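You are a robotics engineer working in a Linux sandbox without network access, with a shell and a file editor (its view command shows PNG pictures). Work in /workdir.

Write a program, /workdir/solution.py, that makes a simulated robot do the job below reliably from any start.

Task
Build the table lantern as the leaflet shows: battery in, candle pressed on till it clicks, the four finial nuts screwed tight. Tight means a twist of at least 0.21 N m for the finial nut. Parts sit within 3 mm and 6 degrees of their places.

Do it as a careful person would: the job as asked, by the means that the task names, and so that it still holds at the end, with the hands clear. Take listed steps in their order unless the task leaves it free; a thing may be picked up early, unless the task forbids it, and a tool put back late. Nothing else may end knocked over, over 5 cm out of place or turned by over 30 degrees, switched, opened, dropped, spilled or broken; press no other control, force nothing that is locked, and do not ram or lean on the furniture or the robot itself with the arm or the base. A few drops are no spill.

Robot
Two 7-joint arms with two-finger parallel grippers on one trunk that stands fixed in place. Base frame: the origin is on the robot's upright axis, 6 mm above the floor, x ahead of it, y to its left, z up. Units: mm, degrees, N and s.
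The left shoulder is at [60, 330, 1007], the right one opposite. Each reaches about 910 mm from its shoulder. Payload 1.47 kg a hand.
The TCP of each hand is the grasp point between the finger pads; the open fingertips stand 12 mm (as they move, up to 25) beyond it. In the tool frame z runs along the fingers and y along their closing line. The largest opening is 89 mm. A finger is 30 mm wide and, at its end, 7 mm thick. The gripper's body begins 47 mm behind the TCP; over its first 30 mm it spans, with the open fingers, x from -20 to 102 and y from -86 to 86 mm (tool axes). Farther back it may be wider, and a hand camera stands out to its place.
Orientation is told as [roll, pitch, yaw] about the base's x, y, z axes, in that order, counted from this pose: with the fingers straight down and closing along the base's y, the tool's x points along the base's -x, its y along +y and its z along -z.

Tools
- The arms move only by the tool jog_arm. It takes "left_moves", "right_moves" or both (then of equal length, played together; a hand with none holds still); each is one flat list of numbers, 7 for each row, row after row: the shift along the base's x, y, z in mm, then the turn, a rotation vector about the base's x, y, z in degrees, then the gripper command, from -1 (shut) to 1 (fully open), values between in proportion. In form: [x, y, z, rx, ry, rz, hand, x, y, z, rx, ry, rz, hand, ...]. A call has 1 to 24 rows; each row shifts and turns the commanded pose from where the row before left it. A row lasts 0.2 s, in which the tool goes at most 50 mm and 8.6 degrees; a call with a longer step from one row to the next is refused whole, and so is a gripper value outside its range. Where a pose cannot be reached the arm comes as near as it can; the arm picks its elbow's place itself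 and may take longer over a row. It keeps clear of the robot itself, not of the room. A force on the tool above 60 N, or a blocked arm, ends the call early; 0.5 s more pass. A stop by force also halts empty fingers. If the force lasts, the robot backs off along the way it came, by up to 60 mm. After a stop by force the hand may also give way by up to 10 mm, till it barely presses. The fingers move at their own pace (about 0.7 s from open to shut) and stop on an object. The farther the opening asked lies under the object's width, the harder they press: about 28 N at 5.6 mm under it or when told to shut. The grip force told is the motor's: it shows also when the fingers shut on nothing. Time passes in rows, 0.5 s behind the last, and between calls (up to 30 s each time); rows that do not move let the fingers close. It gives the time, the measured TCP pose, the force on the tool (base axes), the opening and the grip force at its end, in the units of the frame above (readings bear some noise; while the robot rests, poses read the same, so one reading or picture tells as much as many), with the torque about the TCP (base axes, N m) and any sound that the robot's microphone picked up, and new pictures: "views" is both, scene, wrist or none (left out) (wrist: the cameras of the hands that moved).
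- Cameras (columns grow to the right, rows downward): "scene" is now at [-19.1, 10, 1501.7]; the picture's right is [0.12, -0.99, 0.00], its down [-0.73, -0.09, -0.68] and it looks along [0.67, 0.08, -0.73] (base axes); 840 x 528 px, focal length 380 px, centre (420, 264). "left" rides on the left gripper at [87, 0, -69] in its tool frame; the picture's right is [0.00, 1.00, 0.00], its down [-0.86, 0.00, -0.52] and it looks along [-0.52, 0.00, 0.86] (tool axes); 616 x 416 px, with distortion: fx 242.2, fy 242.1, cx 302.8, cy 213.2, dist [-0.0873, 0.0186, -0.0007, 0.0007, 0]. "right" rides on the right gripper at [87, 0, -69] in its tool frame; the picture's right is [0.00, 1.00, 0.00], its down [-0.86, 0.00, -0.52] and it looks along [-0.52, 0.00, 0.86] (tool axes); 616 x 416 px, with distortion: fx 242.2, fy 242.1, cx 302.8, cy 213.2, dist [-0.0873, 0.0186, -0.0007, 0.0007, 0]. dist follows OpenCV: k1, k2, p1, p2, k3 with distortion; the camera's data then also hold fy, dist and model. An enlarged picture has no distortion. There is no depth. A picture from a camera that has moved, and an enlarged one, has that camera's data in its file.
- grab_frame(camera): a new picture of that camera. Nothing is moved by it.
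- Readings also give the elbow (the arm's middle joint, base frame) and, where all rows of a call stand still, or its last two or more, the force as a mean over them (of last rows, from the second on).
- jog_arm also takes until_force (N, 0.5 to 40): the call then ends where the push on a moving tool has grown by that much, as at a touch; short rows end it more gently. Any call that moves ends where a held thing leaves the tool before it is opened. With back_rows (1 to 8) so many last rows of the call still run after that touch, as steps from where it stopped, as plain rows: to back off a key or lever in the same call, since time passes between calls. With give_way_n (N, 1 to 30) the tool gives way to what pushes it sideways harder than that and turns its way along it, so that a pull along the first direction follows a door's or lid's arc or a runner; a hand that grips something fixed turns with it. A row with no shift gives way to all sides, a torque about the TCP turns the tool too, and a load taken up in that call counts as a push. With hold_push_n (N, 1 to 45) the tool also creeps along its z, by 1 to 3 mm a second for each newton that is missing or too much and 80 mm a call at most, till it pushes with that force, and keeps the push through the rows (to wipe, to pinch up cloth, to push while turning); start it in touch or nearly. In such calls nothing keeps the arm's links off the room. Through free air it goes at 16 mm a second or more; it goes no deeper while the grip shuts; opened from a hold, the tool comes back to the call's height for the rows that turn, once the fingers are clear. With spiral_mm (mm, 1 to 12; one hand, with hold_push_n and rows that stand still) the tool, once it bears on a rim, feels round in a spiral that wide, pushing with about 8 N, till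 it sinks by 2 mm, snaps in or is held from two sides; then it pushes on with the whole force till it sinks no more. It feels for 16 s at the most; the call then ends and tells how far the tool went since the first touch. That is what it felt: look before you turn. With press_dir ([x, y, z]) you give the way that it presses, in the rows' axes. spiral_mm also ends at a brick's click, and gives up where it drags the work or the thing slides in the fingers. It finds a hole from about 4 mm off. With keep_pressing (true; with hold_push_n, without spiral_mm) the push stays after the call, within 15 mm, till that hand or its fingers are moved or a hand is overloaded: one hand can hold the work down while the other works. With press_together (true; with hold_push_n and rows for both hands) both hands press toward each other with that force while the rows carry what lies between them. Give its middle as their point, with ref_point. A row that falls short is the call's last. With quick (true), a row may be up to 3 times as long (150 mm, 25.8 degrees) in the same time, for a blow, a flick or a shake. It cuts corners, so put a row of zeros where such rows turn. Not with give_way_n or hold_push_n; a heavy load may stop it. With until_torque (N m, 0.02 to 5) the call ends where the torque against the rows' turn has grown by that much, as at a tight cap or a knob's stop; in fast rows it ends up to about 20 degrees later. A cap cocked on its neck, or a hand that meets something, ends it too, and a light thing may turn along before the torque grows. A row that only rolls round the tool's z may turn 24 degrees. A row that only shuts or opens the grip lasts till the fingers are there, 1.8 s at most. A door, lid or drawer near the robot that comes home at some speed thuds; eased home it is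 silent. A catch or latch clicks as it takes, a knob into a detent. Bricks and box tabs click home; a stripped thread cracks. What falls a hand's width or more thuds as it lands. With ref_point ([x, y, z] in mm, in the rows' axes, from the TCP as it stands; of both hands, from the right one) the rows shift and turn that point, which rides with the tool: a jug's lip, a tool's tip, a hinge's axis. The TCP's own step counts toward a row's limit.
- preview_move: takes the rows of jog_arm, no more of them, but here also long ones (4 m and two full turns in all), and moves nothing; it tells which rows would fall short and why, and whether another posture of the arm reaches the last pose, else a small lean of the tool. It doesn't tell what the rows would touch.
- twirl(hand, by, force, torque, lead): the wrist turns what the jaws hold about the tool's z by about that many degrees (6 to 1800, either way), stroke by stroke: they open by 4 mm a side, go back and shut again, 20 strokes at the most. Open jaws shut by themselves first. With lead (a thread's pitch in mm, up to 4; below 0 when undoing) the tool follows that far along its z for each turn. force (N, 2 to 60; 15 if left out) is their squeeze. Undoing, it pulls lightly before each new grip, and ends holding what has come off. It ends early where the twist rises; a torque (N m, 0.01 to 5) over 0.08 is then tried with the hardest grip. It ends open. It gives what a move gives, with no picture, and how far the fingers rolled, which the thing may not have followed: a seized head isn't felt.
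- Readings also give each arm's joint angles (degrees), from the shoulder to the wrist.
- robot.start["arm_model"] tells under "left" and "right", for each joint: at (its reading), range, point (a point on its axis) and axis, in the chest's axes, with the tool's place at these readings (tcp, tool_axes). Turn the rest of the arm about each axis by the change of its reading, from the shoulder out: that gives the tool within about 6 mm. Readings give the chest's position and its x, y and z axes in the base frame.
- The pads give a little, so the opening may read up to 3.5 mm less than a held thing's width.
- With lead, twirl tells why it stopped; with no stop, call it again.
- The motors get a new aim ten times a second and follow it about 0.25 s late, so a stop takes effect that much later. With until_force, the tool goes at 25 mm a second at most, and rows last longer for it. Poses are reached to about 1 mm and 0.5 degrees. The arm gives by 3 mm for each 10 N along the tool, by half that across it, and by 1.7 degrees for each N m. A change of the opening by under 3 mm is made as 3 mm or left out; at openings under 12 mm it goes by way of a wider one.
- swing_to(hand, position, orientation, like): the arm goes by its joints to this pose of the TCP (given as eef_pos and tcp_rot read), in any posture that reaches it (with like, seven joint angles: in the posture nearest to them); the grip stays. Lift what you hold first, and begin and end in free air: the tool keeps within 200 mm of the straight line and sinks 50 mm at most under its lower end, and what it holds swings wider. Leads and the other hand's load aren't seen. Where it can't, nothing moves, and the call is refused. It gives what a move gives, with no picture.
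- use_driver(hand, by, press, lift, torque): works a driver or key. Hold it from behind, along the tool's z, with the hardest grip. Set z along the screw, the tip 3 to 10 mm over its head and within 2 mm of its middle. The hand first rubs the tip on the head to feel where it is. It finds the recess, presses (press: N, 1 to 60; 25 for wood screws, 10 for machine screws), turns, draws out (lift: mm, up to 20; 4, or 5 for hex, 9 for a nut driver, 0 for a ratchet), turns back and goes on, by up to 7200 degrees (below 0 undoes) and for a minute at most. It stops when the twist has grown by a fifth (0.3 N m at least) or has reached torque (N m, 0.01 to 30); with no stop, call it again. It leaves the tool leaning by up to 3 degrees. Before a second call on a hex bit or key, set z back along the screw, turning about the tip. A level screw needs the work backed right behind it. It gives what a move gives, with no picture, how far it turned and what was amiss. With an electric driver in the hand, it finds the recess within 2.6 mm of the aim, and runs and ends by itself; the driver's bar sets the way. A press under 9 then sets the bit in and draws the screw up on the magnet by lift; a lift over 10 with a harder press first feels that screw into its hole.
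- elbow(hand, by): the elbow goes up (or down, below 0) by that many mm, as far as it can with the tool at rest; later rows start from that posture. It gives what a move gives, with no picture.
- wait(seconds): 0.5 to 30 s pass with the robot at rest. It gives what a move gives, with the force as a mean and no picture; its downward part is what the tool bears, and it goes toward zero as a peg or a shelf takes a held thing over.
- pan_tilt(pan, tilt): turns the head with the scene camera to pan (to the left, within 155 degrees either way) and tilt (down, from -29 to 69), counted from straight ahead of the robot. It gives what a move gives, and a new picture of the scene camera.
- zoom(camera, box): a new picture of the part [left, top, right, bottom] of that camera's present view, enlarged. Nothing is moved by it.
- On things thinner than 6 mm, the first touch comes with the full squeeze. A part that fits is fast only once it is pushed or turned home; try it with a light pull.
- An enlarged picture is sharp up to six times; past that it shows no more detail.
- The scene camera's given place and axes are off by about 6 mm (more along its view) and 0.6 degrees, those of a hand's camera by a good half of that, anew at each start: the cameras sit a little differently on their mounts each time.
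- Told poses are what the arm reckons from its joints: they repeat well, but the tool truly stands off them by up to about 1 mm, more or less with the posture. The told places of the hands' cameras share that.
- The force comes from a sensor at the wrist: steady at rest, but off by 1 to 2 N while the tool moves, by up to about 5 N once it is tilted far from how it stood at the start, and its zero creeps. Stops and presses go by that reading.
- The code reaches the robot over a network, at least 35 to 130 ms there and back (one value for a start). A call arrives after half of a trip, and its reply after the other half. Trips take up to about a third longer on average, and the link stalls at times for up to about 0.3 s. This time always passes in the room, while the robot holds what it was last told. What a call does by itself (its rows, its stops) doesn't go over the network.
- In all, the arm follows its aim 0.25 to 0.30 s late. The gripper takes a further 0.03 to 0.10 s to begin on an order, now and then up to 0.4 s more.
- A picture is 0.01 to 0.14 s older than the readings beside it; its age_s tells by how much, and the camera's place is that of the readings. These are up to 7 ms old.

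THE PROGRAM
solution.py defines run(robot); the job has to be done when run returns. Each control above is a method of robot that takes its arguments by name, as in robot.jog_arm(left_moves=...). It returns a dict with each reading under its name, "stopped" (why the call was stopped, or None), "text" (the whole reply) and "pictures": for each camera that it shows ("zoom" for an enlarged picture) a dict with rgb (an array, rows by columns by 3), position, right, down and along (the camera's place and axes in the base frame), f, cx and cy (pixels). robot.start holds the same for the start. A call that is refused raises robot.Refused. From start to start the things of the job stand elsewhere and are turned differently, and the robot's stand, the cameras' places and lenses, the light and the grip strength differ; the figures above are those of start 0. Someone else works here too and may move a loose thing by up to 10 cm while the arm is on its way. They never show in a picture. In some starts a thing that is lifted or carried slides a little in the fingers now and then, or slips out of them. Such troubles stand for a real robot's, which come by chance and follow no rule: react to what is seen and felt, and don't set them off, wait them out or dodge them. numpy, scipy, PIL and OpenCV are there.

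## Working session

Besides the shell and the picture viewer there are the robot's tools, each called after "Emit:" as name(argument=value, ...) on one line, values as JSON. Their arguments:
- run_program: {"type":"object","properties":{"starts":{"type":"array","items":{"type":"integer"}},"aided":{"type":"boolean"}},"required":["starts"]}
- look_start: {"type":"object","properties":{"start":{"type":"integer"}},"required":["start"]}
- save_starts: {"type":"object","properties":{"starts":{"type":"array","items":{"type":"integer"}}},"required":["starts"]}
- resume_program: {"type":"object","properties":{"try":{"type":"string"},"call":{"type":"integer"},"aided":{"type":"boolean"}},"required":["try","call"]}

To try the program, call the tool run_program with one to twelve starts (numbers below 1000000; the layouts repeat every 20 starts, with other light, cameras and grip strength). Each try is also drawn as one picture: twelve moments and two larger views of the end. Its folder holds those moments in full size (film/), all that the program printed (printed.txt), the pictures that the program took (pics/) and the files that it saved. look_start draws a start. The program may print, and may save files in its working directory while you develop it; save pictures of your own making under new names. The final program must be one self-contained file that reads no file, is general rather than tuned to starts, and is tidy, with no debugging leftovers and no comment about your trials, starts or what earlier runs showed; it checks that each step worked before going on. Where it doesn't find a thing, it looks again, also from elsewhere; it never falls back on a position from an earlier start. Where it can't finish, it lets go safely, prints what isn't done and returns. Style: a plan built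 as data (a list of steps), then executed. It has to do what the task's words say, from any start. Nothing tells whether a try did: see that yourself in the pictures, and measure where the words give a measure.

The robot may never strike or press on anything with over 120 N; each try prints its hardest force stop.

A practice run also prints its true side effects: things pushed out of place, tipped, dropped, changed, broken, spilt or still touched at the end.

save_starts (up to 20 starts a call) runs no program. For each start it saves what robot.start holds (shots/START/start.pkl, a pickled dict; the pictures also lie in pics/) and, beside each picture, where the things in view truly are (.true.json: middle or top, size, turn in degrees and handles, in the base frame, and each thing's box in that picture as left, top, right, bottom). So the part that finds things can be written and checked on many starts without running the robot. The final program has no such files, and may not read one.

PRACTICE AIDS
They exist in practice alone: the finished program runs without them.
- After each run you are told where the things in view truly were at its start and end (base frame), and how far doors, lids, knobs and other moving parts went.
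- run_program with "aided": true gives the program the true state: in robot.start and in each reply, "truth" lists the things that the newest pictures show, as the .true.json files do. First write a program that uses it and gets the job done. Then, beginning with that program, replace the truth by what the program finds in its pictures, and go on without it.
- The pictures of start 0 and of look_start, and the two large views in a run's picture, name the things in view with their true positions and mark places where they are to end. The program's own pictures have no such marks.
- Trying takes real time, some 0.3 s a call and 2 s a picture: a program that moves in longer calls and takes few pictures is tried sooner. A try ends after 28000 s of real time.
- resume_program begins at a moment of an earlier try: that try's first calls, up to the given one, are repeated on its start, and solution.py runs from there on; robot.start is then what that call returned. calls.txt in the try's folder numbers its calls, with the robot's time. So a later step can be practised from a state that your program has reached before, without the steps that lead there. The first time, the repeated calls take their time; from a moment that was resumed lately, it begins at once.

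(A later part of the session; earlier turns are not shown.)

Emit:
run_program(starts=[32,33,34,35,36,37,38,39,40,41,42,43])

```text
start 32: the program ran to its end; ended at 2120 s after 1151 calls; force stops 0; side effects: none; picture: runs/058_start32/film.png
truly, at the start (base frame, mm): lantern base middle [781.0, 27.0, 836.0], turned -91.0 degrees; lantern battery middle [790.0, 331.0, 763.0], turned -92.0 degrees; grooved post middle [634.0, 293.0, 822.0], turned -92.0 degrees; skirt board middle [571.0, -280.0, 770.0], turned -81.0 degrees; lattice panel middle [589.0, -402.0, 802.0], turned -81.0 degrees; grooved post middle [631.0, 228.0, 822.0], turned -92.0 degrees; skirt board middle [620.0, -272.0, 770.0], turned -81.0 degrees; lattice panel middle [639.0, -395.0, 802.0], turned -81.0 degrees; grooved post middle [569.0, 295.0, 822.0], turned -92.0 degrees; skirt board middle [670.0, -265.0, 770.0], turned -81.0 degrees; lattice panel middle [688.0, -387.0, 802.0], turned -81.0 degrees; grooved post middle [566.0, 230.0, 822.0], turned -92.0 degrees; skirt board middle [719.0, -257.0, 770.0], turned -81.0 degrees; lattice panel middle [738.0, -380.0, 802.0], turned -81.0 degrees; top frame middle [618.0, 401.0, 765.0], turned -92.0 degrees; lantern roof middle [769.0, 419.0, 774.0], turned -92.0 degrees
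truly, at the end (base frame, mm): lantern base middle [568.0, 14.0, 836.0], turned -91.0 degrees; grooved post middle [516.0, 68.0, 838.0], turned -91.0 degrees; grooved post middle [516.0, -36.0, 838.0], turned -90.0 degrees; grooved post middle [621.0, 66.0, 838.0], turned -91.0 degrees; skirt board middle [568.0, -38.0, 790.0], turned -1.0 degrees; lattice panel middle [567.0, -37.0, 858.0], turned -1.0 degrees; grooved post middle [619.0, -38.0, 838.0], turned -92.0 degrees; skirt board middle [516.0, 15.0, 790.0], turned 90.0 degrees; lattice panel middle [515.0, 16.0, 858.0], turned 90.0 degrees; top frame middle [568.0, 14.0, 913.0], turned -91.0 degrees; lantern roof middle [569.0, 15.0, 932.0], turned -121.0 degrees; finial nut middle [621.0, 66.0, 933.0], turned -130.0 degrees; finial nut middle [619.0, -38.0, 933.0], turned -132.0 degrees; finial nut middle [517.0, 67.0, 933.0], turned -132.0 degrees; finial nut middle [515.0, -37.0, 933.0], turned -129.0 degrees; panel rack middle [653.0, -330.0, 753.0], turned -81.0 degrees
The lantern is built.

start 33: the program ran to its end; ended at 2486 s after 1385 calls; force stops 0; side effects: none; picture: runs/058_start33/film.png
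truly, at the start (base frame, mm): lantern base middle [750.0, 76.0, 842.0], turned -82.0 degrees; lantern battery middle [771.0, 353.0, 769.0], turned -82.0 degrees; grooved post middle [624.0, 286.0, 828.0], turned -82.0 degrees; skirt board middle [603.0, -174.0, 776.0], turned -96.0 degrees; lattice panel middle [590.0, -297.0, 808.0], turned -96.0 degrees; grooved post middle [633.0, 222.0, 828.0], turned -82.0 degrees; skirt board middle [652.0, -179.0, 776.0], turned -96.0 degrees; lattice panel middle [640.0, -303.0, 808.0], turned -96.0 degrees; grooved post middle [559.0, 277.0, 828.0], turned -82.0 degrees; skirt board middle [702.0, -184.0, 776.0], turned -96.0 degrees; lattice panel middle [689.0, -308.0, 808.0], turned -96.0 degrees; grooved post middle [569.0, 213.0, 828.0], turned -82.0 degrees; skirt board middle [752.0, -190.0, 776.0], turned -96.0 degrees; lattice panel middle [739.0, -313.0, 808.0], turned -96.0 degrees; top frame middle [588.0, 390.0, 771.0], turned -82.0 degrees; lantern roof middle [733.0, 436.0, 780.0], turned -82.0 degrees
truly, at the end (base frame, mm): lantern base middle [576.0, 44.0, 842.0], turned -87.0 degrees; grooved post middle [522.0, 93.0, 844.0], turned -87.0 degrees; lattice panel middle [629.0, 46.0, 864.0], turned -87.0 degrees; grooved post middle [527.0, -11.0, 844.0], turned -87.0 degrees; skirt board middle [574.0, 95.0, 796.0], turned -177.0 degrees; lattice panel middle [574.0, 96.0, 864.0], turned -177.0 degrees; grooved post middle [626.0, 98.0, 844.0], turned -87.0 degrees; skirt board middle [578.0, -8.0, 796.0], turned -177.0 degrees; lattice panel middle [579.0, -8.0, 864.0], turned -177.0 degrees; grooved post middle [631.0, -5.0, 844.0], turned -87.0 degrees; skirt board middle [524.0, 42.0, 796.0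], turned 92.0 degrees; lattice panel middle [524.0, 40.0, 864.0], turned -87.0 degrees; top frame middle [577.0, 44.0, 919.0], turned -88.0 degrees; lantern roof middle [733.0, 436.0, 780.0], turned -82.0 degrees; finial nut middle [626.0, 98.0, 939.0], turned -124.0 degrees; finial nut middle [631.0, -6.0, 939.0], turned -93.0 degrees
finial nut 4 tight: the finial nut has slipped out of the fingers
finial nut 4 tight: the finial nut lies where it cannot be gripped
finial nut 4 tight: the finial nut lies where it cannot be gripped
finial nut 4 tight: the finial nut lies where it cannot be gripped
finial nut 4 tight: the finial nut lies where it cannot be gripped
finial nut 4 tight: the finial nut lies where it cannot be gripped
finial nut 4 tight: the finial nut lies where it cannot be gripped
finial nut 4 tight: the finial nut lies where it cannot be gripped
finial nut 4 tight: the finial nut lies where it cannot be gripped
finial nut 4 tight: the finial nut lies where it cannot be gripped
Not done: finial nut 4 tight; roof; hands clear

start 34: the program ran to its end; ended at 2005 s after 1142 calls; force stops 0; side effects: none; picture: runs/058_start34/film.png
truly, at the start (base frame, mm): lantern base middle [781.0, 46.0, 839.0], turned -85.0 degrees; grooved post middle [615.0, 300.0, 825.0], turned -90.0 degrees; skirt board middle [572.0, -169.0, 773.0], turned -84.0 degrees; lattice panel middle [585.0, -292.0, 804.0], turned -84.0 degrees; grooved post middle [615.0, 235.0, 825.0], turned -90.0 degrees; skirt board middle [622.0, -164.0, 773.0], turned -84.0 degrees; lattice panel middle [635.0, -287.0, 804.0], turned -84.0 degrees; grooved post middle [550.0, 300.0, 825.0], turned -90.0 degrees; skirt board middle [672.0, -158.0, 773.0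], turned -84.0 degrees; lattice panel middle [685.0, -282.0, 804.0], turned -84.0 degrees; grooved post middle [550.0, 235.0, 825.0], turned -90.0 degrees; skirt board middle [722.0, -153.0, 773.0], turned -84.0 degrees; lattice panel middle [734.0, -276.0, 804.0], turned -84.0 degrees; top frame middle [596.0, 408.0, 768.0], turned -90.0 degrees; lantern roof middle [746.0, 431.0, 777.0], turned -90.0 degrees; electric candle middle [706.0, 345.0, 794.0], turned -90.0 degrees
truly, at the end (base frame, mm): lantern base middle [617.0, 62.0, 839.0], turned -90.0 degrees; grooved post middle [585.0, 409.0, 825.0], turned -178.0 degrees; skirt board middle [572.0, -169.0, 773.0], turned -84.0 degrees; lattice panel middle [585.0, -292.0, 804.0], turned -84.0 degrees; grooved post middle [566.0, 10.0, 841.0], turned -89.0 degrees; skirt board middle [622.0, -164.0, 773.0], turned -84.0 degrees; lattice panel middle [635.0, -287.0, 804.0], turned -84.0 degrees; grooved post middle [668.0, 114.0, 841.0], turned -90.0 degrees; skirt board middle [672.0, -158.0, 773.0], turned -84.0 degrees; lattice panel middle [685.0, -282.0, 804.0], turned -84.0 degrees; grooved post middle [669.0, 11.0, 841.0], turned -89.0 degrees; skirt board middle [722.0, -153.0, 773.0], turned -84.0 degrees; lattice panel middle [734.0, -276.0, 804.0], turned -84.0 degrees; top frame middle [596.0, 408.0, 768.0], turned -90.0 degrees; lantern roof middle [746.0, 431.0, 777.0], turned -90.0 degrees; electric candle middle [617.0, 62.0, 814.0], turned -90.0 degrees
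battery in: the battery has slipped out of the fingers
battery in: the battery lies the other way round
post 4: the post has slipped out of the fingers
post 4: swing_to was refused: it found no way there; nothing moved
post 4: swing_to was refused: it found no way there; nothing moved
post 4: swing_to was refused: it found no way there; nothing moved
post 4: swing_to was refused: it found no way there; nothing moved
post 4: swing_to was refused: it found no way there; nothing moved
post 4: swing_to was refused: it found no way there; nothing moved
post 4: swing_to was refused: it found no way there; nothing moved
post 4: swing_to was refused: it found no way there; nothing moved
post 4: swing_to was refused: it found no way there; nothing moved
Not done: post 4; skirt board 1; skirt board 2; skirt board 3; skirt board 4; lattice panel 1; lattice panel 2; lattice panel 3; lattice panel 4; top frame; finial nut 1 tight; finial nut 2 tight; finial nut 3 tight; finial nut 4 tight; roof; hands clear

start 35: the program ran to its end; ended at 2811 s after 1594 calls; force stops 0; side effects: none; picture: runs/058_start35/film.png
truly, at the start (base frame, mm): lantern base middle [828.0, -1.0, 831.0], turned -91.0 degrees; lantern battery middle [786.0, 262.0, 757.0], turned -101.0 degrees; grooved post middle [625.0, 248.0, 816.0], turned -101.0 degrees; skirt board middle [582.0, -222.0, 764.0], turned -87.0 degrees; lattice panel middle [588.0, -345.0, 796.0], turned -87.0 degrees; grooved post middle [613.0, 184.0, 816.0], turned -101.0 degrees; skirt board middle [632.0, -219.0, 764.0], turned -87.0 degrees; lattice panel middle [638.0, -343.0, 796.0], turned -87.0 degrees; grooved post middle [561.0, 260.0, 816.0], turned -101.0 degrees; skirt board middle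 [682.0, -217.0, 764.0], turned -87.0 degrees; lattice panel middle [688.0, -341.0, 796.0], turned -87.0 degrees; grooved post middle [549.0, 197.0, 816.0], turned -101.0 degrees; skirt board middle [732.0, -215.0, 764.0], turned -87.0 degrees; lattice panel middle [738.0, -338.0, 796.0], turned -87.0 degrees; top frame middle [626.0, 358.0, 759.0], turned -101.0 degrees; lantern roof middle [778.0, 352.0, 768.0], turned -101.0 degrees
truly, at the end (base frame, mm): lantern base middle [571.0, 16.0, 831.0], turned -88.0 degrees; lantern battery middle [571.0, 16.0, 777.0], turned 31.0 degrees; grooved post middle [521.0, -38.0, 832.0], turned -87.0 degrees; skirt board middle [623.0, 18.0, 784.0], turned -88.0 degrees; grooved post middle [621.0, 70.0, 832.0], turned -88.0 degrees; skirt board middle [569.0, 68.0, 784.0], turned -178.0 degrees; lattice panel middle [569.0, 68.0, 852.0], turned 2.0 degrees; grooved post middle [517.0, 66.0, 832.0], turned -87.0 degrees; skirt board middle [574.0, -36.0, 784.0], turned -177.0 degrees; lattice panel middle [573.0, -36.0, 852.0], turned 2.0 degrees; grooved post middle [625.0, -34.0, 832.0], turned -88.0 degrees; skirt board middle [519.0, 13.0, 784.0], turned 92.0 degrees; lattice panel middle [519.0, 14.0, 852.0], turned 92.0 degrees; top frame middle [571.0, 16.0, 907.0], turned -88.0 degrees; lantern roof middle [571.0, 16.0, 926.0], turned -118.0 degrees; electric candle middle [571.0, 16.0, 806.0], turned -88.0 degrees
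post 2: the post has slipped out of the fingers
skirt board 3: the skirt board has slipped out of the fingers
skirt board 3: the skirt board has slipped out of the fingers
skirt board 4: the fingers met something beside the skirt board
The lantern is built.

start 36: the program ran to its end; ended at 2430 s after 1571 calls; force stops 0; side effects: none; picture: runs/058_start36/film.png
truly, at the start (base frame, mm): lantern base middle [818.0, 124.0, 835.0], turned -70.0 degrees; lantern battery middle [748.0, 396.0, 761.0], turned -82.0 degrees; grooved post middle [601.0, 330.0, 821.0], turned -82.0 degrees; skirt board middle [614.0, -118.0, 769.0], turned -88.0 degrees; lattice panel middle [618.0, -242.0, 800.0], turned -88.0 degrees; grooved post middle [610.0, 265.0, 821.0], turned -82.0 degrees; skirt board middle [664.0, -116.0, 769.0], turned -88.0 degrees; lattice panel middle [668.0, -240.0, 800.0], turned -88.0 degrees; grooved post middle [536.0, 320.0, 821.0], turned -82.0 degrees; skirt board middle [714.0, -115.0, 769.0], turned -88.0 degrees; lattice panel middle [718.0, -239.0, 800.0], turned -88.0 degrees; grooved post middle [546.0, 256.0, 821.0], turned -82.0 degrees; skirt board middle [764.0, -113.0, 769.0], turned -88.0 degrees; lattice panel middle [768.0, -237.0, 800.0], turned -88.0 degrees; top frame middle [566.0, 434.0, 764.0], turned -82.0 degrees; lantern roof middle [711.0, 479.0, 773.0], turned -82.0 degrees
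truly, at the end (base frame, mm): lantern base middle [617.0, 14.0, 835.0], turned -88.0 degrees; lantern battery middle [616.0, 14.0, 782.0], turned -88.0 degrees; grooved post middle [563.0, 64.0, 837.0], turned -89.0 degrees; skirt board middle [669.0, 16.0, 789.0], turned -88.0 degrees; lattice panel middle [593.0, -264.0, 800.0], turned -79.0 degrees; grooved post middle [566.0, -39.0, 837.0], turned -88.0 degrees; skirt board middle [615.0, 66.0, 789.0], turned -178.0 degrees; lattice panel middle [642.0, -256.0, 800.0], turned -79.0 degrees; grooved post middle [667.0, 68.0, 837.0], turned -89.0 degrees; skirt board middle [617.0, -37.0, 789.0], turned -178.0 degrees; lattice panel middle [692.0, -248.0, 800.0], turned -79.0 degrees; grooved post middle [670.0, -36.0, 837.0], turned -91.0 degrees; skirt board middle [692.0, -110.0, 760.0], turned -79.0 degrees; lattice panel middle [741.0, -240.0, 800.0], turned -79.0 degrees; top frame middle [566.0, 434.0, 764.0], turned -82.0 degrees; lantern roof middle [711.0, 479.0, 773.0], turned -82.0 degrees
skirt board 4: the skirt board has slipped out of the fingers
skirt board 4: the skirt board lies where it cannot be gripped
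skirt board 4: the skirt board lies where it cannot be gripped
skirt board 4: the skirt board lies where it cannot be gripped
skirt board 4: the skirt board lies where it cannot be gripped
skirt board 4: the skirt board lies where it cannot be gripped
skirt board 4: the skirt board lies where it cannot be gripped
skirt board 4: the skirt board lies where it cannot be gripped
skirt board 4: the skirt board lies where it cannot be gripped
skirt board 4: the skirt board lies where it cannot be gripped
Not done: skirt board 4; lattice panel 1; lattice panel 2; lattice panel 3; lattice panel 4; top frame; finial nut 1 tight; finial nut 2 tight; finial nut 3 tight; finial nut 4 tight; roof; hands clear

start 37: the program ran to its end; ended at 1327 s after 917 calls; force stops 0; side effects: lantern panel2 on the floor; picture: runs/058_start37/film.png
truly, at the start (base frame, mm): lantern base middle [826.0, -8.0, 829.0], turned -84.0 degrees; lantern battery middle [770.0, 271.0, 756.0], turned -89.0 degrees; grooved post middle [615.0, 223.0, 815.0], turned -89.0 degrees; skirt board middle [575.0, -228.0, 763.0], turned -87.0 degrees; lattice panel middle [582.0, -351.0, 795.0], turned -87.0 degrees; grooved post middle [617.0, 158.0, 815.0], turned -89.0 degrees; skirt board middle [625.0, -225.0, 763.0], turned -87.0 degrees; lattice panel middle [632.0, -348.0, 795.0], turned -87.0 degrees; grooved post middle [550.0, 222.0, 815.0], turned -89.0 degrees; skirt board middle [675.0, -221.0, 763.0], turned -87.0 degrees; lattice panel middle [682.0, -345.0, 795.0], turned -87.0 degrees; grooved post middle [552.0, 157.0, 815.0], turned -89.0 degrees; skirt board middle [725.0, -218.0, 763.0], turned -87.0 degrees; lattice panel middle [732.0, -342.0, 795.0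], turned -87.0 degrees; top frame middle [593.0, 331.0, 758.0], turned -89.0 degrees; lantern roof middle [743.0, 358.0, 767.0], turned -89.0 degrees
truly, at the end (base frame, mm): lantern base middle [571.0, -2.0, 829.0], turned -88.0 degrees; lantern battery middle [571.0, -1.0, 776.0], turned -89.0 degrees; grooved post middle [518.0, 49.0, 831.0], turned -88.0 degrees; skirt board middle [623.0, 0.0, 783.0], turned -88.0 degrees; lattice panel middle [624.0, -1.0, 851.0], turned 91.0 degrees; grooved post middle [521.0, -55.0, 831.0], turned -88.0 degrees; skirt board middle [571.0, 50.0, 783.0], turned -178.0 degrees; lattice panel middle [617.0, -334.0, 759.0], turned -86.0 degrees; grooved post middle [622.0, 52.0, 831.0], turned -89.0 degrees; skirt board middle [573.0, -53.0, 783.0], turned -178.0 degrees; lattice panel middle [250.0, -871.0, 64.0], turned -111.0 degrees; grooved post middle [625.0, -52.0, 831.0], turned -89.0 degrees; skirt board middle [519.0, -4.0, 783.0], turned -89.0 degrees; lattice panel middle [571.0, 51.0, 851.0], turned 2.0 degrees; top frame middle [593.0, 331.0, 758.0], turned -89.0 degrees; lantern roof middle [743.0, 358.0, 767.0], turned -89.0 degrees
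lattice panel 2: the lattice panel has slipped out of the fingers
lattice panel 3: the lattice panel met something on its way down
lattice panel 3: the lattice panel met something on its way down
lattice panel 3: the lattice panel met something on its way down
lattice panel 3: the lattice panel met something on its way down
lattice panel 3: the lattice panel met something on its way down
lattice panel 3: the lattice panel met something on its way down
lattice panel 3: the lattice panel met something on its way down
lattice panel 3: the lattice panel met something on its way down
lattice panel 3: the lattice panel met something on its way down
lattice panel 3: the lattice panel met something on its way down
giving up: the lattice panel met something on its way down
Not done: lattice panel 3; lattice panel 4; top frame; finial nut 1 tight; finial nut 2 tight; finial nut 3 tight; finial nut 4 tight; roof; hands clear

start 38: the program ran to its end; ended at 1979 s after 1049 calls; force stops 0; side effects: none; picture: runs/058_start38/film.png
truly, at the start (base frame, mm): lantern base middle [758.0, 74.0, 839.0], turned -80.0 degrees; lantern battery middle [762.0, 416.0, 765.0], turned -90.0 degrees; grooved post middle [607.0, 373.0, 825.0], turned -90.0 degrees; skirt board middle [597.0, -177.0, 773.0], turned -78.0 degrees; lattice panel middle [622.0, -299.0, 804.0], turned -78.0 degrees; grooved post middle [606.0, 308.0, 825.0], turned -90.0 degrees; skirt board middle [646.0, -167.0, 773.0], turned -78.0 degrees; lattice panel middle [671.0, -288.0, 804.0], turned -78.0 degrees; grooved post middle [542.0, 373.0, 825.0], turned -90.0 degrees; skirt board middle [695.0, -157.0, 773.0], turned -78.0 degrees; lattice panel middle [720.0, -278.0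, 804.0], turned -78.0 degrees; grooved post middle [541.0, 308.0, 825.0], turned -90.0 degrees; skirt board middle [743.0, -146.0, 773.0], turned -78.0 degrees; lattice panel middle [769.0, -268.0, 804.0], turned -78.0 degrees; top frame middle [587.0, 481.0, 768.0], turned -90.0 degrees; lantern roof middle [738.0, 504.0, 777.0], turned -90.0 degrees
truly, at the end (base frame, mm): lantern base middle [572.0, 44.0, 839.0], turned -89.0 degrees; lantern battery middle [572.0, 44.0, 785.0], turned -89.0 degrees; grooved post middle [519.0, 95.0, 841.0], turned -88.0 degrees; skirt board middle [624.0, 45.0, 793.0], turned 91.0 degrees; lattice panel middle [624.0, 45.0, 860.0], turned 91.0 degrees; grooved post middle [521.0, -9.0, 841.0], turned -89.0 degrees; skirt board middle [571.0, 96.0, 793.0], turned -179.0 degrees; lattice panel middle [571.0, 96.0, 860.0], turned 1.0 degrees; grooved post middle [623.0, 97.0, 841.0], turned -90.0 degrees; skirt board middle [573.0, -8.0, 793.0], turned -179.0 degrees; lattice panel middle [573.0, -8.0, 860.0], turned 1.0 degrees; grooved post middle [625.0, -7.0, 841.0], turned -89.0 degrees; skirt board middle [520.0, 43.0, 793.0], turned 91.0 degrees; lattice panel middle [520.0, 43.0, 860.0], turned 91.0 degrees; top frame middle [572.0, 43.0, 916.0], turned -89.0 degrees; lantern roof middle [572.0, 43.0, 935.0], turned -119.0 degrees
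The lantern is built.

start 39: the program ran to its end; ended at 2025 s after 1169 calls; force stops 0; side effects: none; picture: runs/058_start39/film.png
truly, at the start (base frame, mm): lantern base middle [745.0, 62.0, 825.0], turned -101.0 degrees; lantern battery middle [745.0, 362.0, 751.0], turned -92.0 degrees; grooved post middle [588.0, 323.0, 811.0], turned -92.0 degrees; skirt board middle [607.0, -171.0, 759.0], turned -98.0 degrees; lattice panel middle [590.0, -294.0, 790.0], turned -98.0 degrees; grooved post middle [585.0, 258.0, 811.0], turned -92.0 degrees; skirt board middle [656.0, -178.0, 759.0], turned -98.0 degrees; lattice panel middle [639.0, -300.0, 790.0], turned -98.0 degrees; grooved post middle [523.0, 326.0, 811.0], turned -92.0 degrees; skirt board middle [706.0, -184.0, 759.0], turned -98.0 degrees; lattice panel middle [689.0, -307.0, 790.0], turned -98.0 degrees; grooved post middle [520.0, 261.0, 811.0], turned -92.0 degrees; skirt board middle [755.0, -191.0, 759.0], turned -98.0 degrees; lattice panel middle [738.0, -314.0, 790.0], turned -98.0 degrees; top frame middle [572.0, 432.0, 754.0], turned -92.0 degrees; lantern roof middle [723.0, 450.0, 763.0], turned -92.0 degrees
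truly, at the end (base frame, mm): lantern base middle [564.0, 42.0, 825.0], turned -89.0 degrees; lantern battery middle [564.0, 42.0, 772.0], turned -90.0 degrees; grooved post middle [511.0, 93.0, 827.0], turned -90.0 degrees; skirt board middle [615.0, 43.0, 779.0], turned -89.0 degrees; lattice panel middle [616.0, 43.0, 846.0], turned -89.0 degrees; grooved post middle [512.0, -11.0, 827.0], turned -89.0 degrees; skirt board middle [562.0, 94.0, 779.0], turned -179.0 degrees; lattice panel middle [563.0, 94.0, 846.0], turned -179.0 degrees; grooved post middle [615.0, 95.0, 827.0], turned -89.0 degrees; skirt board middle [564.0, -10.0, 779.0], turned -179.0 degrees; lattice panel middle [565.0, -10.0, 846.0], turned -179.0 degrees; grooved post middle [617.0, -9.0, 827.0], turned -90.0 degrees; skirt board middle [511.0, 41.0, 779.0], turned 91.0 degrees; lattice panel middle [511.0, 41.0, 846.0], turned -89.0 degrees; top frame middle [564.0, 42.0, 902.0], turned -90.0 degrees; lantern roof middle [564.0, 42.0, 921.0], turned -120.0 degrees
The lantern is built.

start 40: the program ran to its end; ended at 2100 s after 1148 calls; force stops 0; side effects: none; picture: runs/058_start40/film.png
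truly, at the start (base frame, mm): lantern base middle [764.0, 26.0, 828.0], turned -81.0 degrees; lantern battery middle [758.0, 348.0, 754.0], turned -75.0 degrees; grooved post middle [620.0, 265.0, 814.0], turned -75.0 degrees; skirt board middle [600.0, -175.0, 762.0], turned -80.0 degrees; lattice panel middle [621.0, -297.0, 793.0], turned -80.0 degrees; grooved post middle [637.0, 203.0, 814.0], turned -75.0 degrees; skirt board middle [649.0, -167.0, 762.0], turned -80.0 degrees; lattice panel middle [670.0, -289.0, 793.0], turned -80.0 degrees; grooved post middle [557.0, 249.0, 814.0], turned -75.0 degrees; skirt board middle [698.0, -158.0, 762.0], turned -80.0 degrees; lattice panel middle [719.0, -280.0, 793.0], turned -80.0 degrees; grooved post middle [574.0, 186.0, 814.0], turned -75.0 degrees; skirt board middle [748.0, -150.0, 762.0], turned -80.0 degrees; lattice panel middle [769.0, -272.0, 793.0], turned -80.0 degrees; top frame middle [573.0, 365.0, 757.0], turned -75.0 degrees; lantern roof middle [712.0, 426.0, 766.0], turned -75.0 degrees
truly, at the end (base frame, mm): lantern base middle [577.0, 18.0, 828.0], turned -91.0 degrees; lantern battery middle [577.0, 18.0, 775.0], turned -91.0 degrees; grooved post middle [526.0, 70.0, 830.0], turned -91.0 degrees; skirt board middle [629.0, 17.0, 782.0], turned -91.0 degrees; lattice panel middle [629.0, 17.0, 849.0], turned 89.0 degrees; grooved post middle [525.0, -34.0, 830.0], turned -90.0 degrees; skirt board middle [577.0, 69.0, 782.0], turned -1.0 degrees; lattice panel middle [578.0, 70.0, 849.0], turned -1.0 degrees; grooved post middle [630.0, 69.0, 830.0], turned -91.0 degrees; skirt board middle [577.0, -34.0, 782.0], turned 180.0 degrees; lattice panel middle [577.0, -34.0, 849.0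], turned -1.0 degrees; grooved post middle [629.0, -35.0, 830.0], turned -91.0 degrees; skirt board middle [525.0, 19.0, 782.0], turned 89.0 degrees; lattice panel middle [526.0, 18.0, 849.0], turned 89.0 degrees; top frame middle [578.0, 17.0, 905.0], turned -91.0 degrees; lantern roof middle [578.0, 17.0, 924.0], turned -121.0 degrees
finial nut 1 tight: the finial nut has slipped out of the fingers
The lantern is built.

start 41: the program ran to its end; ended at 2191 s after 1226 calls; force stops 0; side effects: none; picture: runs/058_start41/film.png
truly, at the start (base frame, mm): lantern base middle [793.0, 24.0, 842.0], turned -98.0 degrees; lantern battery middle [772.0, 327.0, 769.0], turned -91.0 degrees; grooved post middle [617.0, 284.0, 828.0], turned -91.0 degrees; skirt board middle [593.0, -259.0, 776.0], turned -85.0 degrees; lattice panel middle [605.0, -382.0, 808.0], turned -85.0 degrees; grooved post middle [615.0, 219.0, 828.0], turned -91.0 degrees; skirt board middle [643.0, -254.0, 776.0], turned -85.0 degrees; lattice panel middle [654.0, -378.0, 808.0], turned -85.0 degrees; grooved post middle [552.0, 285.0, 828.0], turned -91.0 degrees; skirt board middle [693.0, -250.0, 776.0], turned -85.0 degrees; lattice panel middle [704.0, -373.0, 808.0], turned -85.0 degrees; grooved post middle [550.0, 220.0, 828.0], turned -91.0 degrees; skirt board middle [743.0, -245.0, 776.0], turned -85.0 degrees; lattice panel middle [754.0, -368.0, 808.0], turned -85.0 degrees; top frame middle [599.0, 393.0, 771.0], turned -91.0 degrees; lantern roof middle [749.0, 414.0, 780.0], turned -91.0 degrees
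truly, at the end (base frame, mm): lantern base middle [578.0, 17.0, 842.0], turned -86.0 degrees; lantern battery middle [578.0, 17.0, 789.0], turned -86.0 degrees; grooved post middle [522.0, 64.0, 844.0], turned -86.0 degrees; skirt board middle [630.0, 21.0, 796.0], turned 94.0 degrees; grooved post middle [530.0, -39.0, 844.0], turned -86.0 degrees; skirt board middle [574.0, 68.0, 796.0], turned 4.0 degrees; lattice panel middle [574.0, 69.0, 864.0], turned 4.0 degrees; grooved post middle [626.0, 72.0, 844.0], turned -87.0 degrees; skirt board middle [581.0, -35.0, 796.0], turned -175.0 degrees; lattice panel middle [582.0, -35.0, 864.0], turned 5.0 degrees; grooved post middle [634.0, -31.0, 844.0], turned -87.0 degrees; skirt board middle [526.0, 12.0, 796.0], turned -86.0 degrees; lattice panel middle [527.0, 12.0, 864.0], turned 94.0 degrees; top frame middle [579.0, 16.0, 919.0], turned -86.0 degrees; lantern roof middle [579.0, 16.0, 938.0], turned -116.0 degrees; electric candle middle [578.0, 17.0, 818.0], turned -86.0 degrees
The lantern is built.

start 42: the program ran to its end; ended at 2255 s after 1249 calls; force stops 0; side effects: none; picture: runs/058_start42/film.png
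truly, at the start (base frame, mm): lantern base middle [770.0, 110.0, 836.0], turned -91.0 degrees; lantern battery middle [770.0, 401.0, 762.0], turned -89.0 degrees; grooved post middle [615.0, 354.0, 822.0], turned -89.0 degrees; skirt board middle [590.0, -206.0, 770.0], turned -75.0 degrees; lattice panel middle [623.0, -326.0, 801.0], turned -75.0 degrees; grooved post middle [616.0, 289.0, 822.0], turned -89.0 degrees; skirt board middle [638.0, -193.0, 770.0], turned -75.0 degrees; lattice panel middle [671.0, -313.0, 801.0], turned -75.0 degrees; grooved post middle [550.0, 354.0, 822.0], turned -89.0 degrees; skirt board middle [687.0, -180.0, 770.0], turned -75.0 degrees; lattice panel middle [719.0, -300.0, 801.0], turned -75.0 degrees; grooved post middle [551.0, 289.0, 822.0], turned -89.0 degrees; skirt board middle [735.0, -167.0, 770.0], turned -75.0 degrees; lattice panel middle [767.0, -287.0, 801.0], turned -75.0 degrees; top frame middle [594.0, 462.0, 765.0], turned -89.0 degrees; lantern roof middle [744.0, 488.0, 774.0], turned -89.0 degrees
truly, at the end (base frame, mm): lantern base middle [586.0, 22.0, 836.0], turned -88.0 degrees; lantern battery middle [586.0, 22.0, 783.0], turned -89.0 degrees; grooved post middle [532.0, 73.0, 838.0], turned -89.0 degrees; grooved post middle [535.0, -32.0, 838.0], turned -87.0 degrees; grooved post middle [636.0, 75.0, 838.0], turned -88.0 degrees; skirt board middle [587.0, -30.0, 790.0], turned 2.0 degrees; lattice panel middle [587.0, -31.0, 857.0], turned 1.0 degrees; grooved post middle [639.0, -29.0, 838.0], turned -88.0 degrees; skirt board middle [533.0, 21.0, 790.0], turned 91.0 degrees; lattice panel middle [534.0, 21.0, 857.0], turned 91.0 degrees; top frame middle [586.0, 21.0, 913.0],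 turned -89.0 degrees; lantern roof middle [586.0, 22.0, 932.0], turned -118.0 degrees; finial nut middle [636.0, 75.0, 932.0], turned -129.0 degrees; finial nut middle [639.0, -29.0, 932.0], turned -129.0 degrees; finial nut middle [532.0, 72.0, 932.0], turned -126.0 degrees; finial nut middle [535.0, -32.0, 932.0], turned -128.0 degrees
candle pressed on: the candle is not where it was
The lantern is built.

start 43: the program ran to its end; ended at 2083 s after 1181 calls; force stops 0; side effects: none; picture: runs/058_start43/film.png
truly, at the start (base frame, mm): lantern base middle [770.0, 25.0, 825.0], turned -89.0 degrees; lantern battery middle [783.0, 339.0, 751.0], turned -98.0 degrees; grooved post middle [623.0, 317.0, 811.0], turned -98.0 degrees; skirt board middle [580.0, -232.0, 759.0], turned -82.0 degrees; lattice panel middle [598.0, -354.0, 790.0], turned -82.0 degrees; grooved post middle [614.0, 252.0, 811.0], turned -98.0 degrees; skirt board middle [629.0, -224.0, 759.0], turned -82.0 degrees; lattice panel middle [647.0, -347.0, 790.0], turned -82.0 degrees; grooved post middle [559.0, 326.0, 811.0], turned -98.0 degrees; skirt board middle [679.0, -217.0, 759.0], turned -82.0 degrees; lattice panel middle [697.0, -340.0, 790.0], turned -82.0 degrees; grooved post middle [550.0, 262.0, 811.0], turned -98.0 degrees; skirt board middle [728.0, -210.0, 759.0], turned -82.0 degrees; lattice panel middle [746.0, -332.0, 790.0], turned -82.0 degrees; top frame middle [619.0, 426.0, 754.0], turned -98.0 degrees; lantern roof middle [771.0, 428.0, 763.0], turned -98.0 degrees
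truly, at the end (base frame, mm): lantern base middle [583.0, 12.0, 825.0], turned -88.0 degrees; grooved post middle [529.0, 62.0, 827.0], turned -88.0 degrees; grooved post middle [533.0, -42.0, 827.0], turned -89.0 degrees; grooved post middle [633.0, 66.0, 827.0], turned -88.0 degrees; skirt board middle [584.0, -40.0, 779.0], turned -178.0 degrees; lattice panel middle [585.0, -40.0, 846.0], turned 2.0 degrees; grooved post middle [637.0, -38.0, 827.0], turned -90.0 degrees; skirt board middle [531.0, 10.0, 779.0], turned -88.0 degrees; lattice panel middle [532.0, 10.0, 846.0], turned 92.0 degrees; top frame middle [583.0, 12.0, 902.0], turned -89.0 degrees; lantern roof middle [584.0, 12.0, 921.0], turned -149.0 degrees; finial nut middle [633.0, 66.0, 921.0], turned -133.0 degrees; finial nut middle [637.0, -38.0, 921.0], turned -129.0 degrees; finial nut middle [529.0, 62.0, 921.0], turned -131.0 degrees; finial nut middle [533.0, -42.0, 921.0], turned -131.0 degrees
The lantern is built.
```

```bash
cd /workdir; cat dev/cl.sh dev/v.py dev/dl.sh; cat dev/t_dev.py; cat dev/c_loop.py; for s in 33 34 36 37; do wc -l runs/058_start$s/calls.txt; done
```

```text
#!/bin/bash
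# cl.sh RUN FROMCALL TOCALL [width]
awk -v a=$2 -v b=$3 -F'[][]' '$2+0>=a && $2+0<=b' $(ls -d /workdir/runs/$1*)/log.txt | sed 's/  */ /g; s/\[ /[/g; s/jog_a //; s/ t [0-9.]* / /' | cut -c1-${4:-200}
"""v.py RUN:call[:panel] ... : debug pictures side by side (small) -> /tmp/m.png"""
import sys,glob,cv2,numpy as np
ims=[]
for a in sys.argv[1:]:
    p=a.split(':'); d=glob.glob('/workdir/runs/'+p[0]+'*')[0]
    f=[f for f in sorted(glob.glob(d+'/dbg_*.jpg')) if int(f.split('dbg_')[1][:4])<=int(p[1])][-1]; im=cv2.imread(f); print(f[-18:])
    w=im.shape[1]; im=im[:,:2184] if w>2200 and len(p)<3 else im
    ims.append(cv2.resize(im,(1300,int(im.shape[0]*1300/im.shape[1])),interpolation=cv2.INTER_AREA))
cv2.imwrite('/tmp/m.png',np.concatenate(ims,0))
#!/bin/bash
# dl.sh RUN FROMCALL : short story of a drop test
awk -v a=${2:-0} -F'[][]' '$2+0>=a' $(ls -d /workdir/runs/$1*)/log.txt | grep -h -E "INJECT|FOUND|RESULT|SAY|shove|\] way" | grep -v -E "direct|seated|slipped" | sed -E 's/([0-9]\.[0-9])[0-9]+/\1/g; s/\[ +/[/g; s/shove ([a-z])[a-z]+ ([0-9]+) \[[^]]*\]/shove \1\2/; s/(skirt|lattice) (board|panel)//g; s/  +/ /g' | cut -c1-90 | uniq -f1
# ======== development wrapper (not part of the final program)
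import builtins as _bi, pickle as _pk, time as _time, sys as _sys, os as _os, io as _io, traceback as _tb
np.set_printoptions(precision=2,suppress=True,linewidth=200)
_CFG={}
_N=[0]; _LOG=[None]; _JOB=[None]; _PICS=[True]
def log(*a):
    _bi.print("[%d]"%_N[0],*a,file=_LOG[0] or _sys.stdout,flush=True)
_DROP=[None]; _carrying=[False]; _cross=Hand.cross
def _cross2(s,*a,**k):
    _carrying[0]=True
    try: return _cross(s,*a,**k)
    finally: _carrying[0]=False
Hand.cross=_cross2
def _truth(job,part):
    key={'battery':'battery','candle':'candle','post':'post','skirt board':'skirt','lattice panel':'lattice','top frame':'frame','finial nut':'nut','roof':'roof'}[part.kind.name]
    T=[t for t in job.link.reading.get('truth') or [] if key in t['name']]
    if T: t=min(T,key=lambda t:norm(t['centre']-part.middle)); return 'TRUTH miss %s yaw %s tilt %s'%((part.middle-t['centre']).round(1),t.get('yaw'),t.get('tilt'))
    return ''
class _Rec:
    def __init__(s,robot):
        s.r=robot; s.start=robot.start; s.Refused=robot.Refused; s.f=open('rec.pkl','wb'); s.dump('start',{},robot.start)
    def dump(s,name,kw,r):
        r=dict(r)
        if 'pictures' in r:
            r['pictures']={k:{**v,'rgb':cv2.imencode('.png',np.asarray(v['rgb']),[cv2.IMWRITE_PNG_COMPRESSION,1])[1]} for k,v in r['pictures'].items()}
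        _pk.dump((name,kw,r),s.f); s.f.flush()
    def __getattr__(s,name):
        def call(**kw):
            if name=='jog_arm' and _DROP[0] is not None and _JOB[0].busy and _JOB[0].busy.load is not None and _carrying[0]:
                key=_JOB[0].busy.side+'_moves'; m=np.reshape(kw[key],(-1,7)).copy(); k=int(_DROP[0]*len(m)); _DROP[0]=None
                log('INJECT drop at row',k,'of',len(m)); m=m[:k+3]; m[k:,6]=2*(_JOB[0].busy.opening+8)/OPEN-1
                call(**{key:m.ravel().tolist()}); return call(**{key:[0,0,0,0,0,0,-1]})
            _N[0]+=1
            try: r=getattr(s.r,name)(**kw)
            except s.Refused as e:
                s.dump(name,kw,{'refused':str(e)}); log('REFUSED',name,e); raise
            s.dump(name,kw,r); _note(name,kw,r); return r
        return call
def _note(name,kw,r):
    if name in ('zoom','grab_frame','pan_tilt','wait','preview_move'): return
    side=kw.get('hand') or ('left' if 'left_moves' in kw else 'right' if 'right_moves' in kw else (_JOB[0].busy.side if _JOB[0] and _JOB[0].busy else 'left'))
    extra=[l for l in r.get('text','').split('\n') if not l.startswith(('t:','left_','right_','chest','head','left joints','right joints'))and l.strip()]
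    m=np.reshape(kw.get(side+'_moves',np.zeros(7)),(-1,7))
    log('  .',name[:5],side[0],len(m),m[:,:3].sum(0).round(1),{k:v for k,v in kw.items() if 'moves' not in k and k not in('hand','like','position','orientation')} or '','t',r['t'],r[side+'_eef_pos'],r[side+'_tcp_rot'],'F',r[side+'_contact_force'],'w',r[side+'_grip_width'],' | '.join(extra).replace("stopped in row","STOP").replace("the force on the tool changed by as much as was asked; the commanded pose now lies","")[:600])
def _overlay(view,bodies,others):
    im=cv2.resize((255*(view.rgb/255.)**0.7).astype(np.uint8),None,fx=1.5,fy=1.5,interpolation=cv2.INTER_CUBIC)
    for b,c in zip(bodies,itertools.cycle([(0,255,0),(0,200,255),(255,0,255)])):
        for u,v in view.pixels(carry(b.pose,view.visible(b,[*bodies,*others])[:,:3])):
            cv2.circle(im,(int(round(((u+.5)*1.5-.5)*16)),int(round(((v+.5)*1.5-.5)*16))),14,c,-1,cv2.LINE_AA,4)
    return im
def _dump(tag,views,bodies,others):
    if not _PICS[0]: return
    ims=[_overlay(v,bodies,others) for v in views[:3]]; h=max(i.shape[0] for i in ims)
    cv2.imwrite('dbg_%04d_%s.jpg'%(_N[0],tag),np.concatenate([np.pad(i,((0,h-len(i)),(0,0),(0,0))) for i in ims],1)[...,::-1],[cv2.IMWRITE_JPEG_QUALITY,88])
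def _name(b): return b.kind.name.split()[-1] if hasattr(b,'kind') else 'lantern' if _JOB[0] and b is _JOB[0].lantern else 'body'
_depth=[0]; _track=track; _fit=fit; _perform=perform
def track(views,body,others,*a,**k):
    _depth[0]+=1; before=body.pose
    try: s=_track(views,body,others,*a,**k)
    finally: _depth[0]-=1
    log('track',_name(body),a[:2],'sup %.2f'%s,np.array([support([v],body,others,0) for v in views[:4]]),to_vector(body.pose),'moved',to_vector(inv(before)@body.pose)); _dump('track',views,[body],others); return s
_fit_best=fit_best
def fit_best(views,body,starts,others,*a,**k):
    _depth[0]+=1; before=body.pose
    try: s=_fit_best(views,body,starts,others,*a,**k)
    finally: _depth[0]-=1
    if _depth[0]==0:
        log('best',_name(body),len(starts),'sup %.2f'%s,np.array([support([v],body,others,0) for v in views[:4]]),'moved',to_vector(inv(before)@body.pose)); _dump('best',views,[body,_JOB[0].lantern],others)
    return s
def fit(views,bodies,others=(),**k):
    before=[b.pose for b in bodies]; _fit(views,bodies,others,**k)
    if _depth[0]==0:
        for b,p in zip(bodies,before): log('fit',_name(b),'sup',np.array([support([v],b,[*bodies,*others],0) for v in views[:4]]),to_vector(b.pose),'moved',to_vector(inv(p)@b.pose))
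        for c in k.get('cameras',()): log('   mount',c.name,to_vector(c.mount.pose))
        if len(bodies)>1 or k.get('cameras'): _dump('fit',views,bodies,others)
class _P(_pk.Pickler):
    def persistent_id(s,o):
        if isinstance(o,Link): return 'link'
        if isinstance(o,Kind): return 'kind:'+o.name
        if isinstance(o,type) and globals().get(o.__name__) is o and o.__module__==Job.__module__: return 'class:'+o.__name__
class _U(_pk.Unpickler):
    def persistent_load(s,i):
        return s.link if i=='link' else [k for k in KINDS if k.name==i[5:]][0] if i.startswith('kind:') else globals()[i[6:]]
def perform(job,step):
    i=PLAN.index(step) if step in PLAN else -1
    with open('state_%02d.pkl'%i,'wb') as f: _P(f).dump((_N[0],job))
    log('STEP',i,step.name,'t',job.link.reading['t'],'cpu %.0f'%_time.process_time(),'real %.0f'%(_time.time()-_T0),'MB',__import__('resource').getrusage(0).ru_maxrss//1024)
    return _perform(job,step)
def print(*a):
    log("SAY",*a)
    if not _CFG.get("drops"): _sys.stdout.write(" ".join(map(str,a))[:150]+"\n")
def _mend(job):
    if not hasattr(job,'seated'):
        job.stores['tray'].shape=TRAY; job.seated=[(k,seat) for k in KINDS for seat in k.seats[:len(k.seats)-sum(p.kind is k for p in job.loose)]]
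    for p in job.loose+job.lost: p.shape=p.kind.shape
    if not hasattr(job,'origins'): job.origins={n:s.place for n,s in job.stores.items()}
def _restore(robot,path):
    u=_U(open(path,'rb')); u.link=Link(robot); _N[0],job=u.load(); _mend(job); return job
def _main(robot,cfg):
    global _T0
    _T0=_time.time(); first=0
    if cfg.get('state'): job=_restore(robot,cfg['state']); first=cfg.get('first') or int(cfg['state'][-6:-4])
    else: job=Job(robot)
    _JOB[0]=job
    if cfg.get('pre'): cfg['pre'](job)
    execute(job,[s for i,s in enumerate(PLAN) if first<=i<cfg.get('until',99) and i not in cfg.get('skip',())])
    if cfg.get('post'): cfg['post'](job)
    log('END t',job.link.reading['t'],'cpu %.0f'%_time.process_time(),'real %.0f'%(_time.time()-_T0))
def run(robot):
    cv2.setNumThreads(1); _LOG[0]=open('log.txt','w'); _pk.dump({k:v for k,v in _CFG.items() if not callable(v)},open('cfg.pkl','wb'))
    try: _main(_Rec(robot),_CFG)
    except Exception: log(_tb.format_exc()); _sys.stdout.write(_tb.format_exc()[-500:])
# drop-and-recover test: each step of the given kinds has its part dropped n times before it is seated
_T={'left':0,'part':None,'n':0,'dice':None}; _bring=bring_over; _choose=choose_way; _perform2=perform; _room=make_room; _hunt=hunt
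def _save(job,k):
    with open('state_%02d.pkl'%k,'wb') as f: _P(f).dump((_N[0],job))
def bring_over(job,way,seat):
    if _T['part'] is not None: log('RESULT',_T['n'],way.part.kind.name,'regained')
    if _T['left']>0:
        _T['left']-=1; _T['n']+=1; _T['part']=way.part; _T['fresh']=True; _DROP[0]=_T['dice'].uniform(*_CFG.get('share',(0.05,1)))
    _bring(job,way,seat)
def choose_way(job,parts,seat):
    live=[p for p in job.loose if p.kind is parts[0].kind and not getattr(p,'dead',0)]
    if not live: raise Impasse('none left')
    t=_time.process_time(); way=_choose(job,[p for p in live if p is _T['part']] or live,seat); log('chose in %.0f s'%(_time.process_time()-t)); return way
def make_room(job,parts): _room(job,[_T['part']] if _T['part'] else parts)
def hunt(job,part):
    part.found=0; _hunt(job,part); part.found=1; log('FOUND',_T['n'],part.kind.name,(part.middle-job.table.place[2]*UP).round(1),'up',part.pose[2,:3],_truth(job,part))
    if _T.pop('fresh',0): _save(job,30+_T['n']); log('STEP',30+_T['n'],'found, in step',_T['step'])
def perform(job,step):
    _T['dice']=_T['dice'] or np.random.default_rng(int(abs(sum(job.link.reading['left_eef_pos']))*10)+_CFG.get('seed',0)); _T['step']=PLAN.index(step)
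    kind=step.arguments[0] if step.arguments else None
    _T['left']=_CFG.get('drops',{}).get(kind.name.split()[-1],0) if kind else 0; _T['part']=job.loose[-1] if _CFG.pop('stray',0) else None
    if _perform2(job,step): 
        if kind: log('RESULT',_T['n'],kind.name,'seated')
        return True
    if kind is None or _CFG.get('once'): return False
    log('RESULT',_T['n'],kind.name,'FAILED'); give_up(job); job.loose+=[p for p in job.lost if getattr(p,'found',0)]; job.lost=[]; job.way=None
    if _T['part'] is not None: _T['part'].dead=1
    return True
def _lays(*poses):
    """instead of being dropped, the parts are let go at these poses (functions of job)"""
    poses=list(poses); inner=bring_over
    def over(job,way,seat):
        if _T['left']>0 and poses:
            if _T['part'] is not None: log('RESULT',_T['n'],way.part.kind.name,'regained')
            _T['left']-=1; _T['n']+=1; _T['part']=way.part; _T['fresh']=True; pose=poses.pop(0)(job); hand=way.hand
            pose=min((pose@s for s in way.part.kind.turns),key=lambda p:abs(hand.roll(p@inv(hand.hold))))
            hand.travel(tool_over(hand,pose,0),job.things()); hand.load=None; hand.grip(70); hand.move(100*UP); raise Setback('laid down')
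        _T['left']=0; inner(job,way,seat)
    globals()['bring_over']=over
1385 runs/058_start33/calls.txt
1124 runs/058_start34/calls.txt
1571 runs/058_start36/calls.txt
917 runs/058_start37/calls.txt
```

View /workdir/runs/058_start33/film.png

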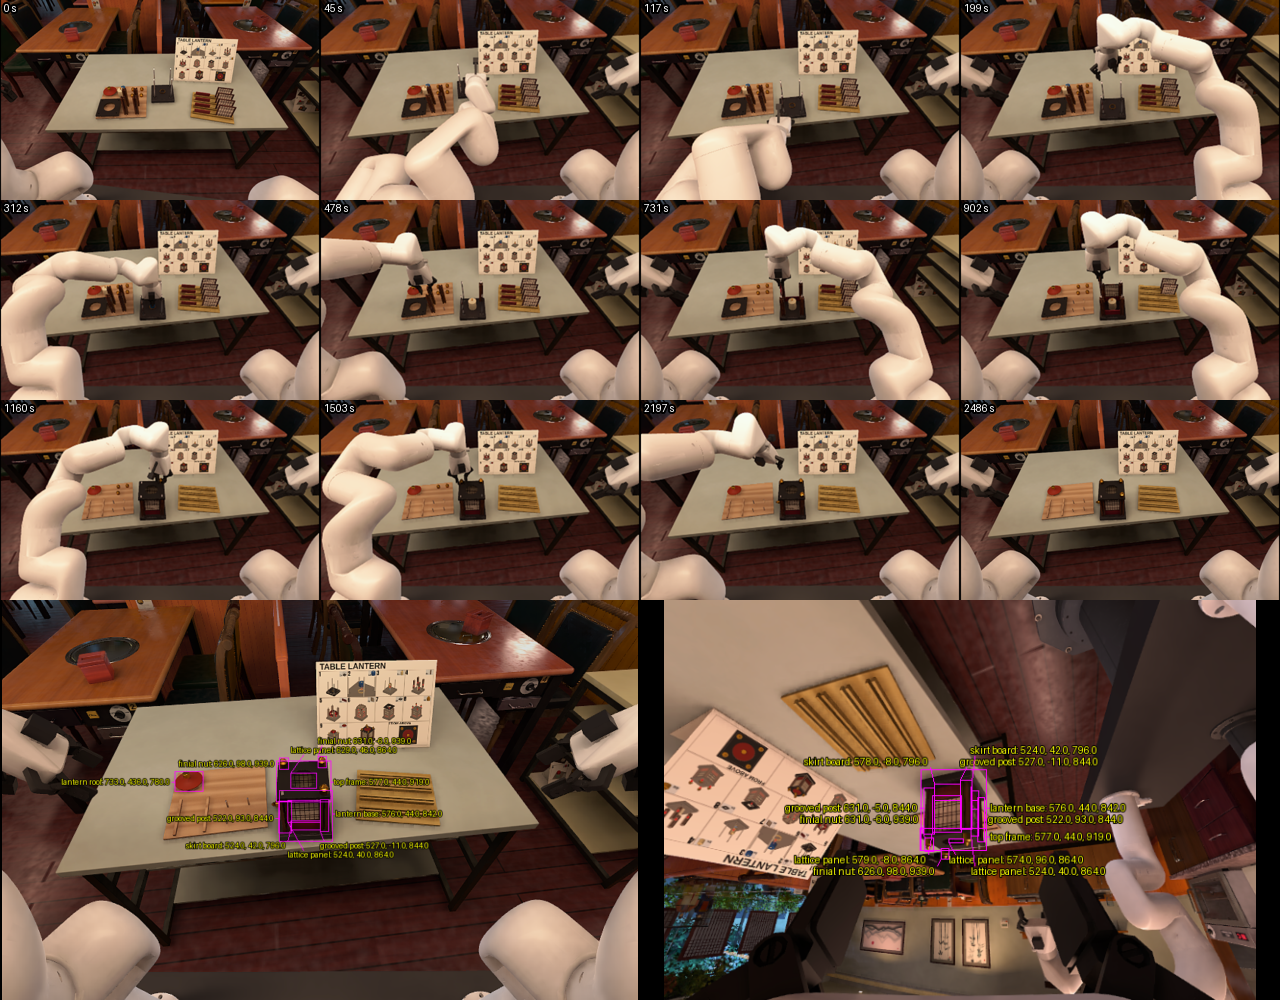

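```bash
cd /workdir; ls runs/058_start33/pics | tail -12; ls runs/058_start33/film; tail -30 runs/058_start33/calls.txt | cut -c1-150
```

```text
990_zoom.json
990_zoom.png
991_zoom.json
991_zoom.png
992_zoom.json
992_zoom.png
997_zoom.json
997_zoom.png
998_zoom.json
998_zoom.png
999_zoom.json
999_zoom.png
00_0s.png
01_45s.png
02_117s.png
03_199s.png
04_312s.png
05_478s.png
06_731s.png
07_902s.png
08_1160s.png
09_1503s.png
10_2197s.png
11_2486s.png
1356 2417.6 s zoom
1357 2417.7 s zoom
1358 2417.8 s zoom
1359 2420.2 s wait
1360 2420.2 s zoom
1361 2420.3 s zoom
1362 2420.4 s zoom
1363 2422.4 s wait
1364 2422.5 s zoom
1365 2422.6 s zoom
1366 2422.6 s zoom
1367 2424.9 s wait
1368 2424.9 s zoom
1369 2425.0 s zoom
1370 2425.1 s zoom
1371 2430.5 s jog_arm
1372 2432.6 s jog_arm
1373 2433.7 s wait
1374 2433.7 s zoom
1375 2436.7 s jog_arm
1376 2437.8 s wait
1377 2437.8 s zoom
1378 2468.9 s wait
1379 2468.9 s zoom
1380 2469.0 s zoom
1381 2469.1 s zoom
1382 2479.1 s jog_arm
1383 2479.9 s jog_arm
1384 2484.9 s jog_arm
1385 2486.0 s swing_to
```

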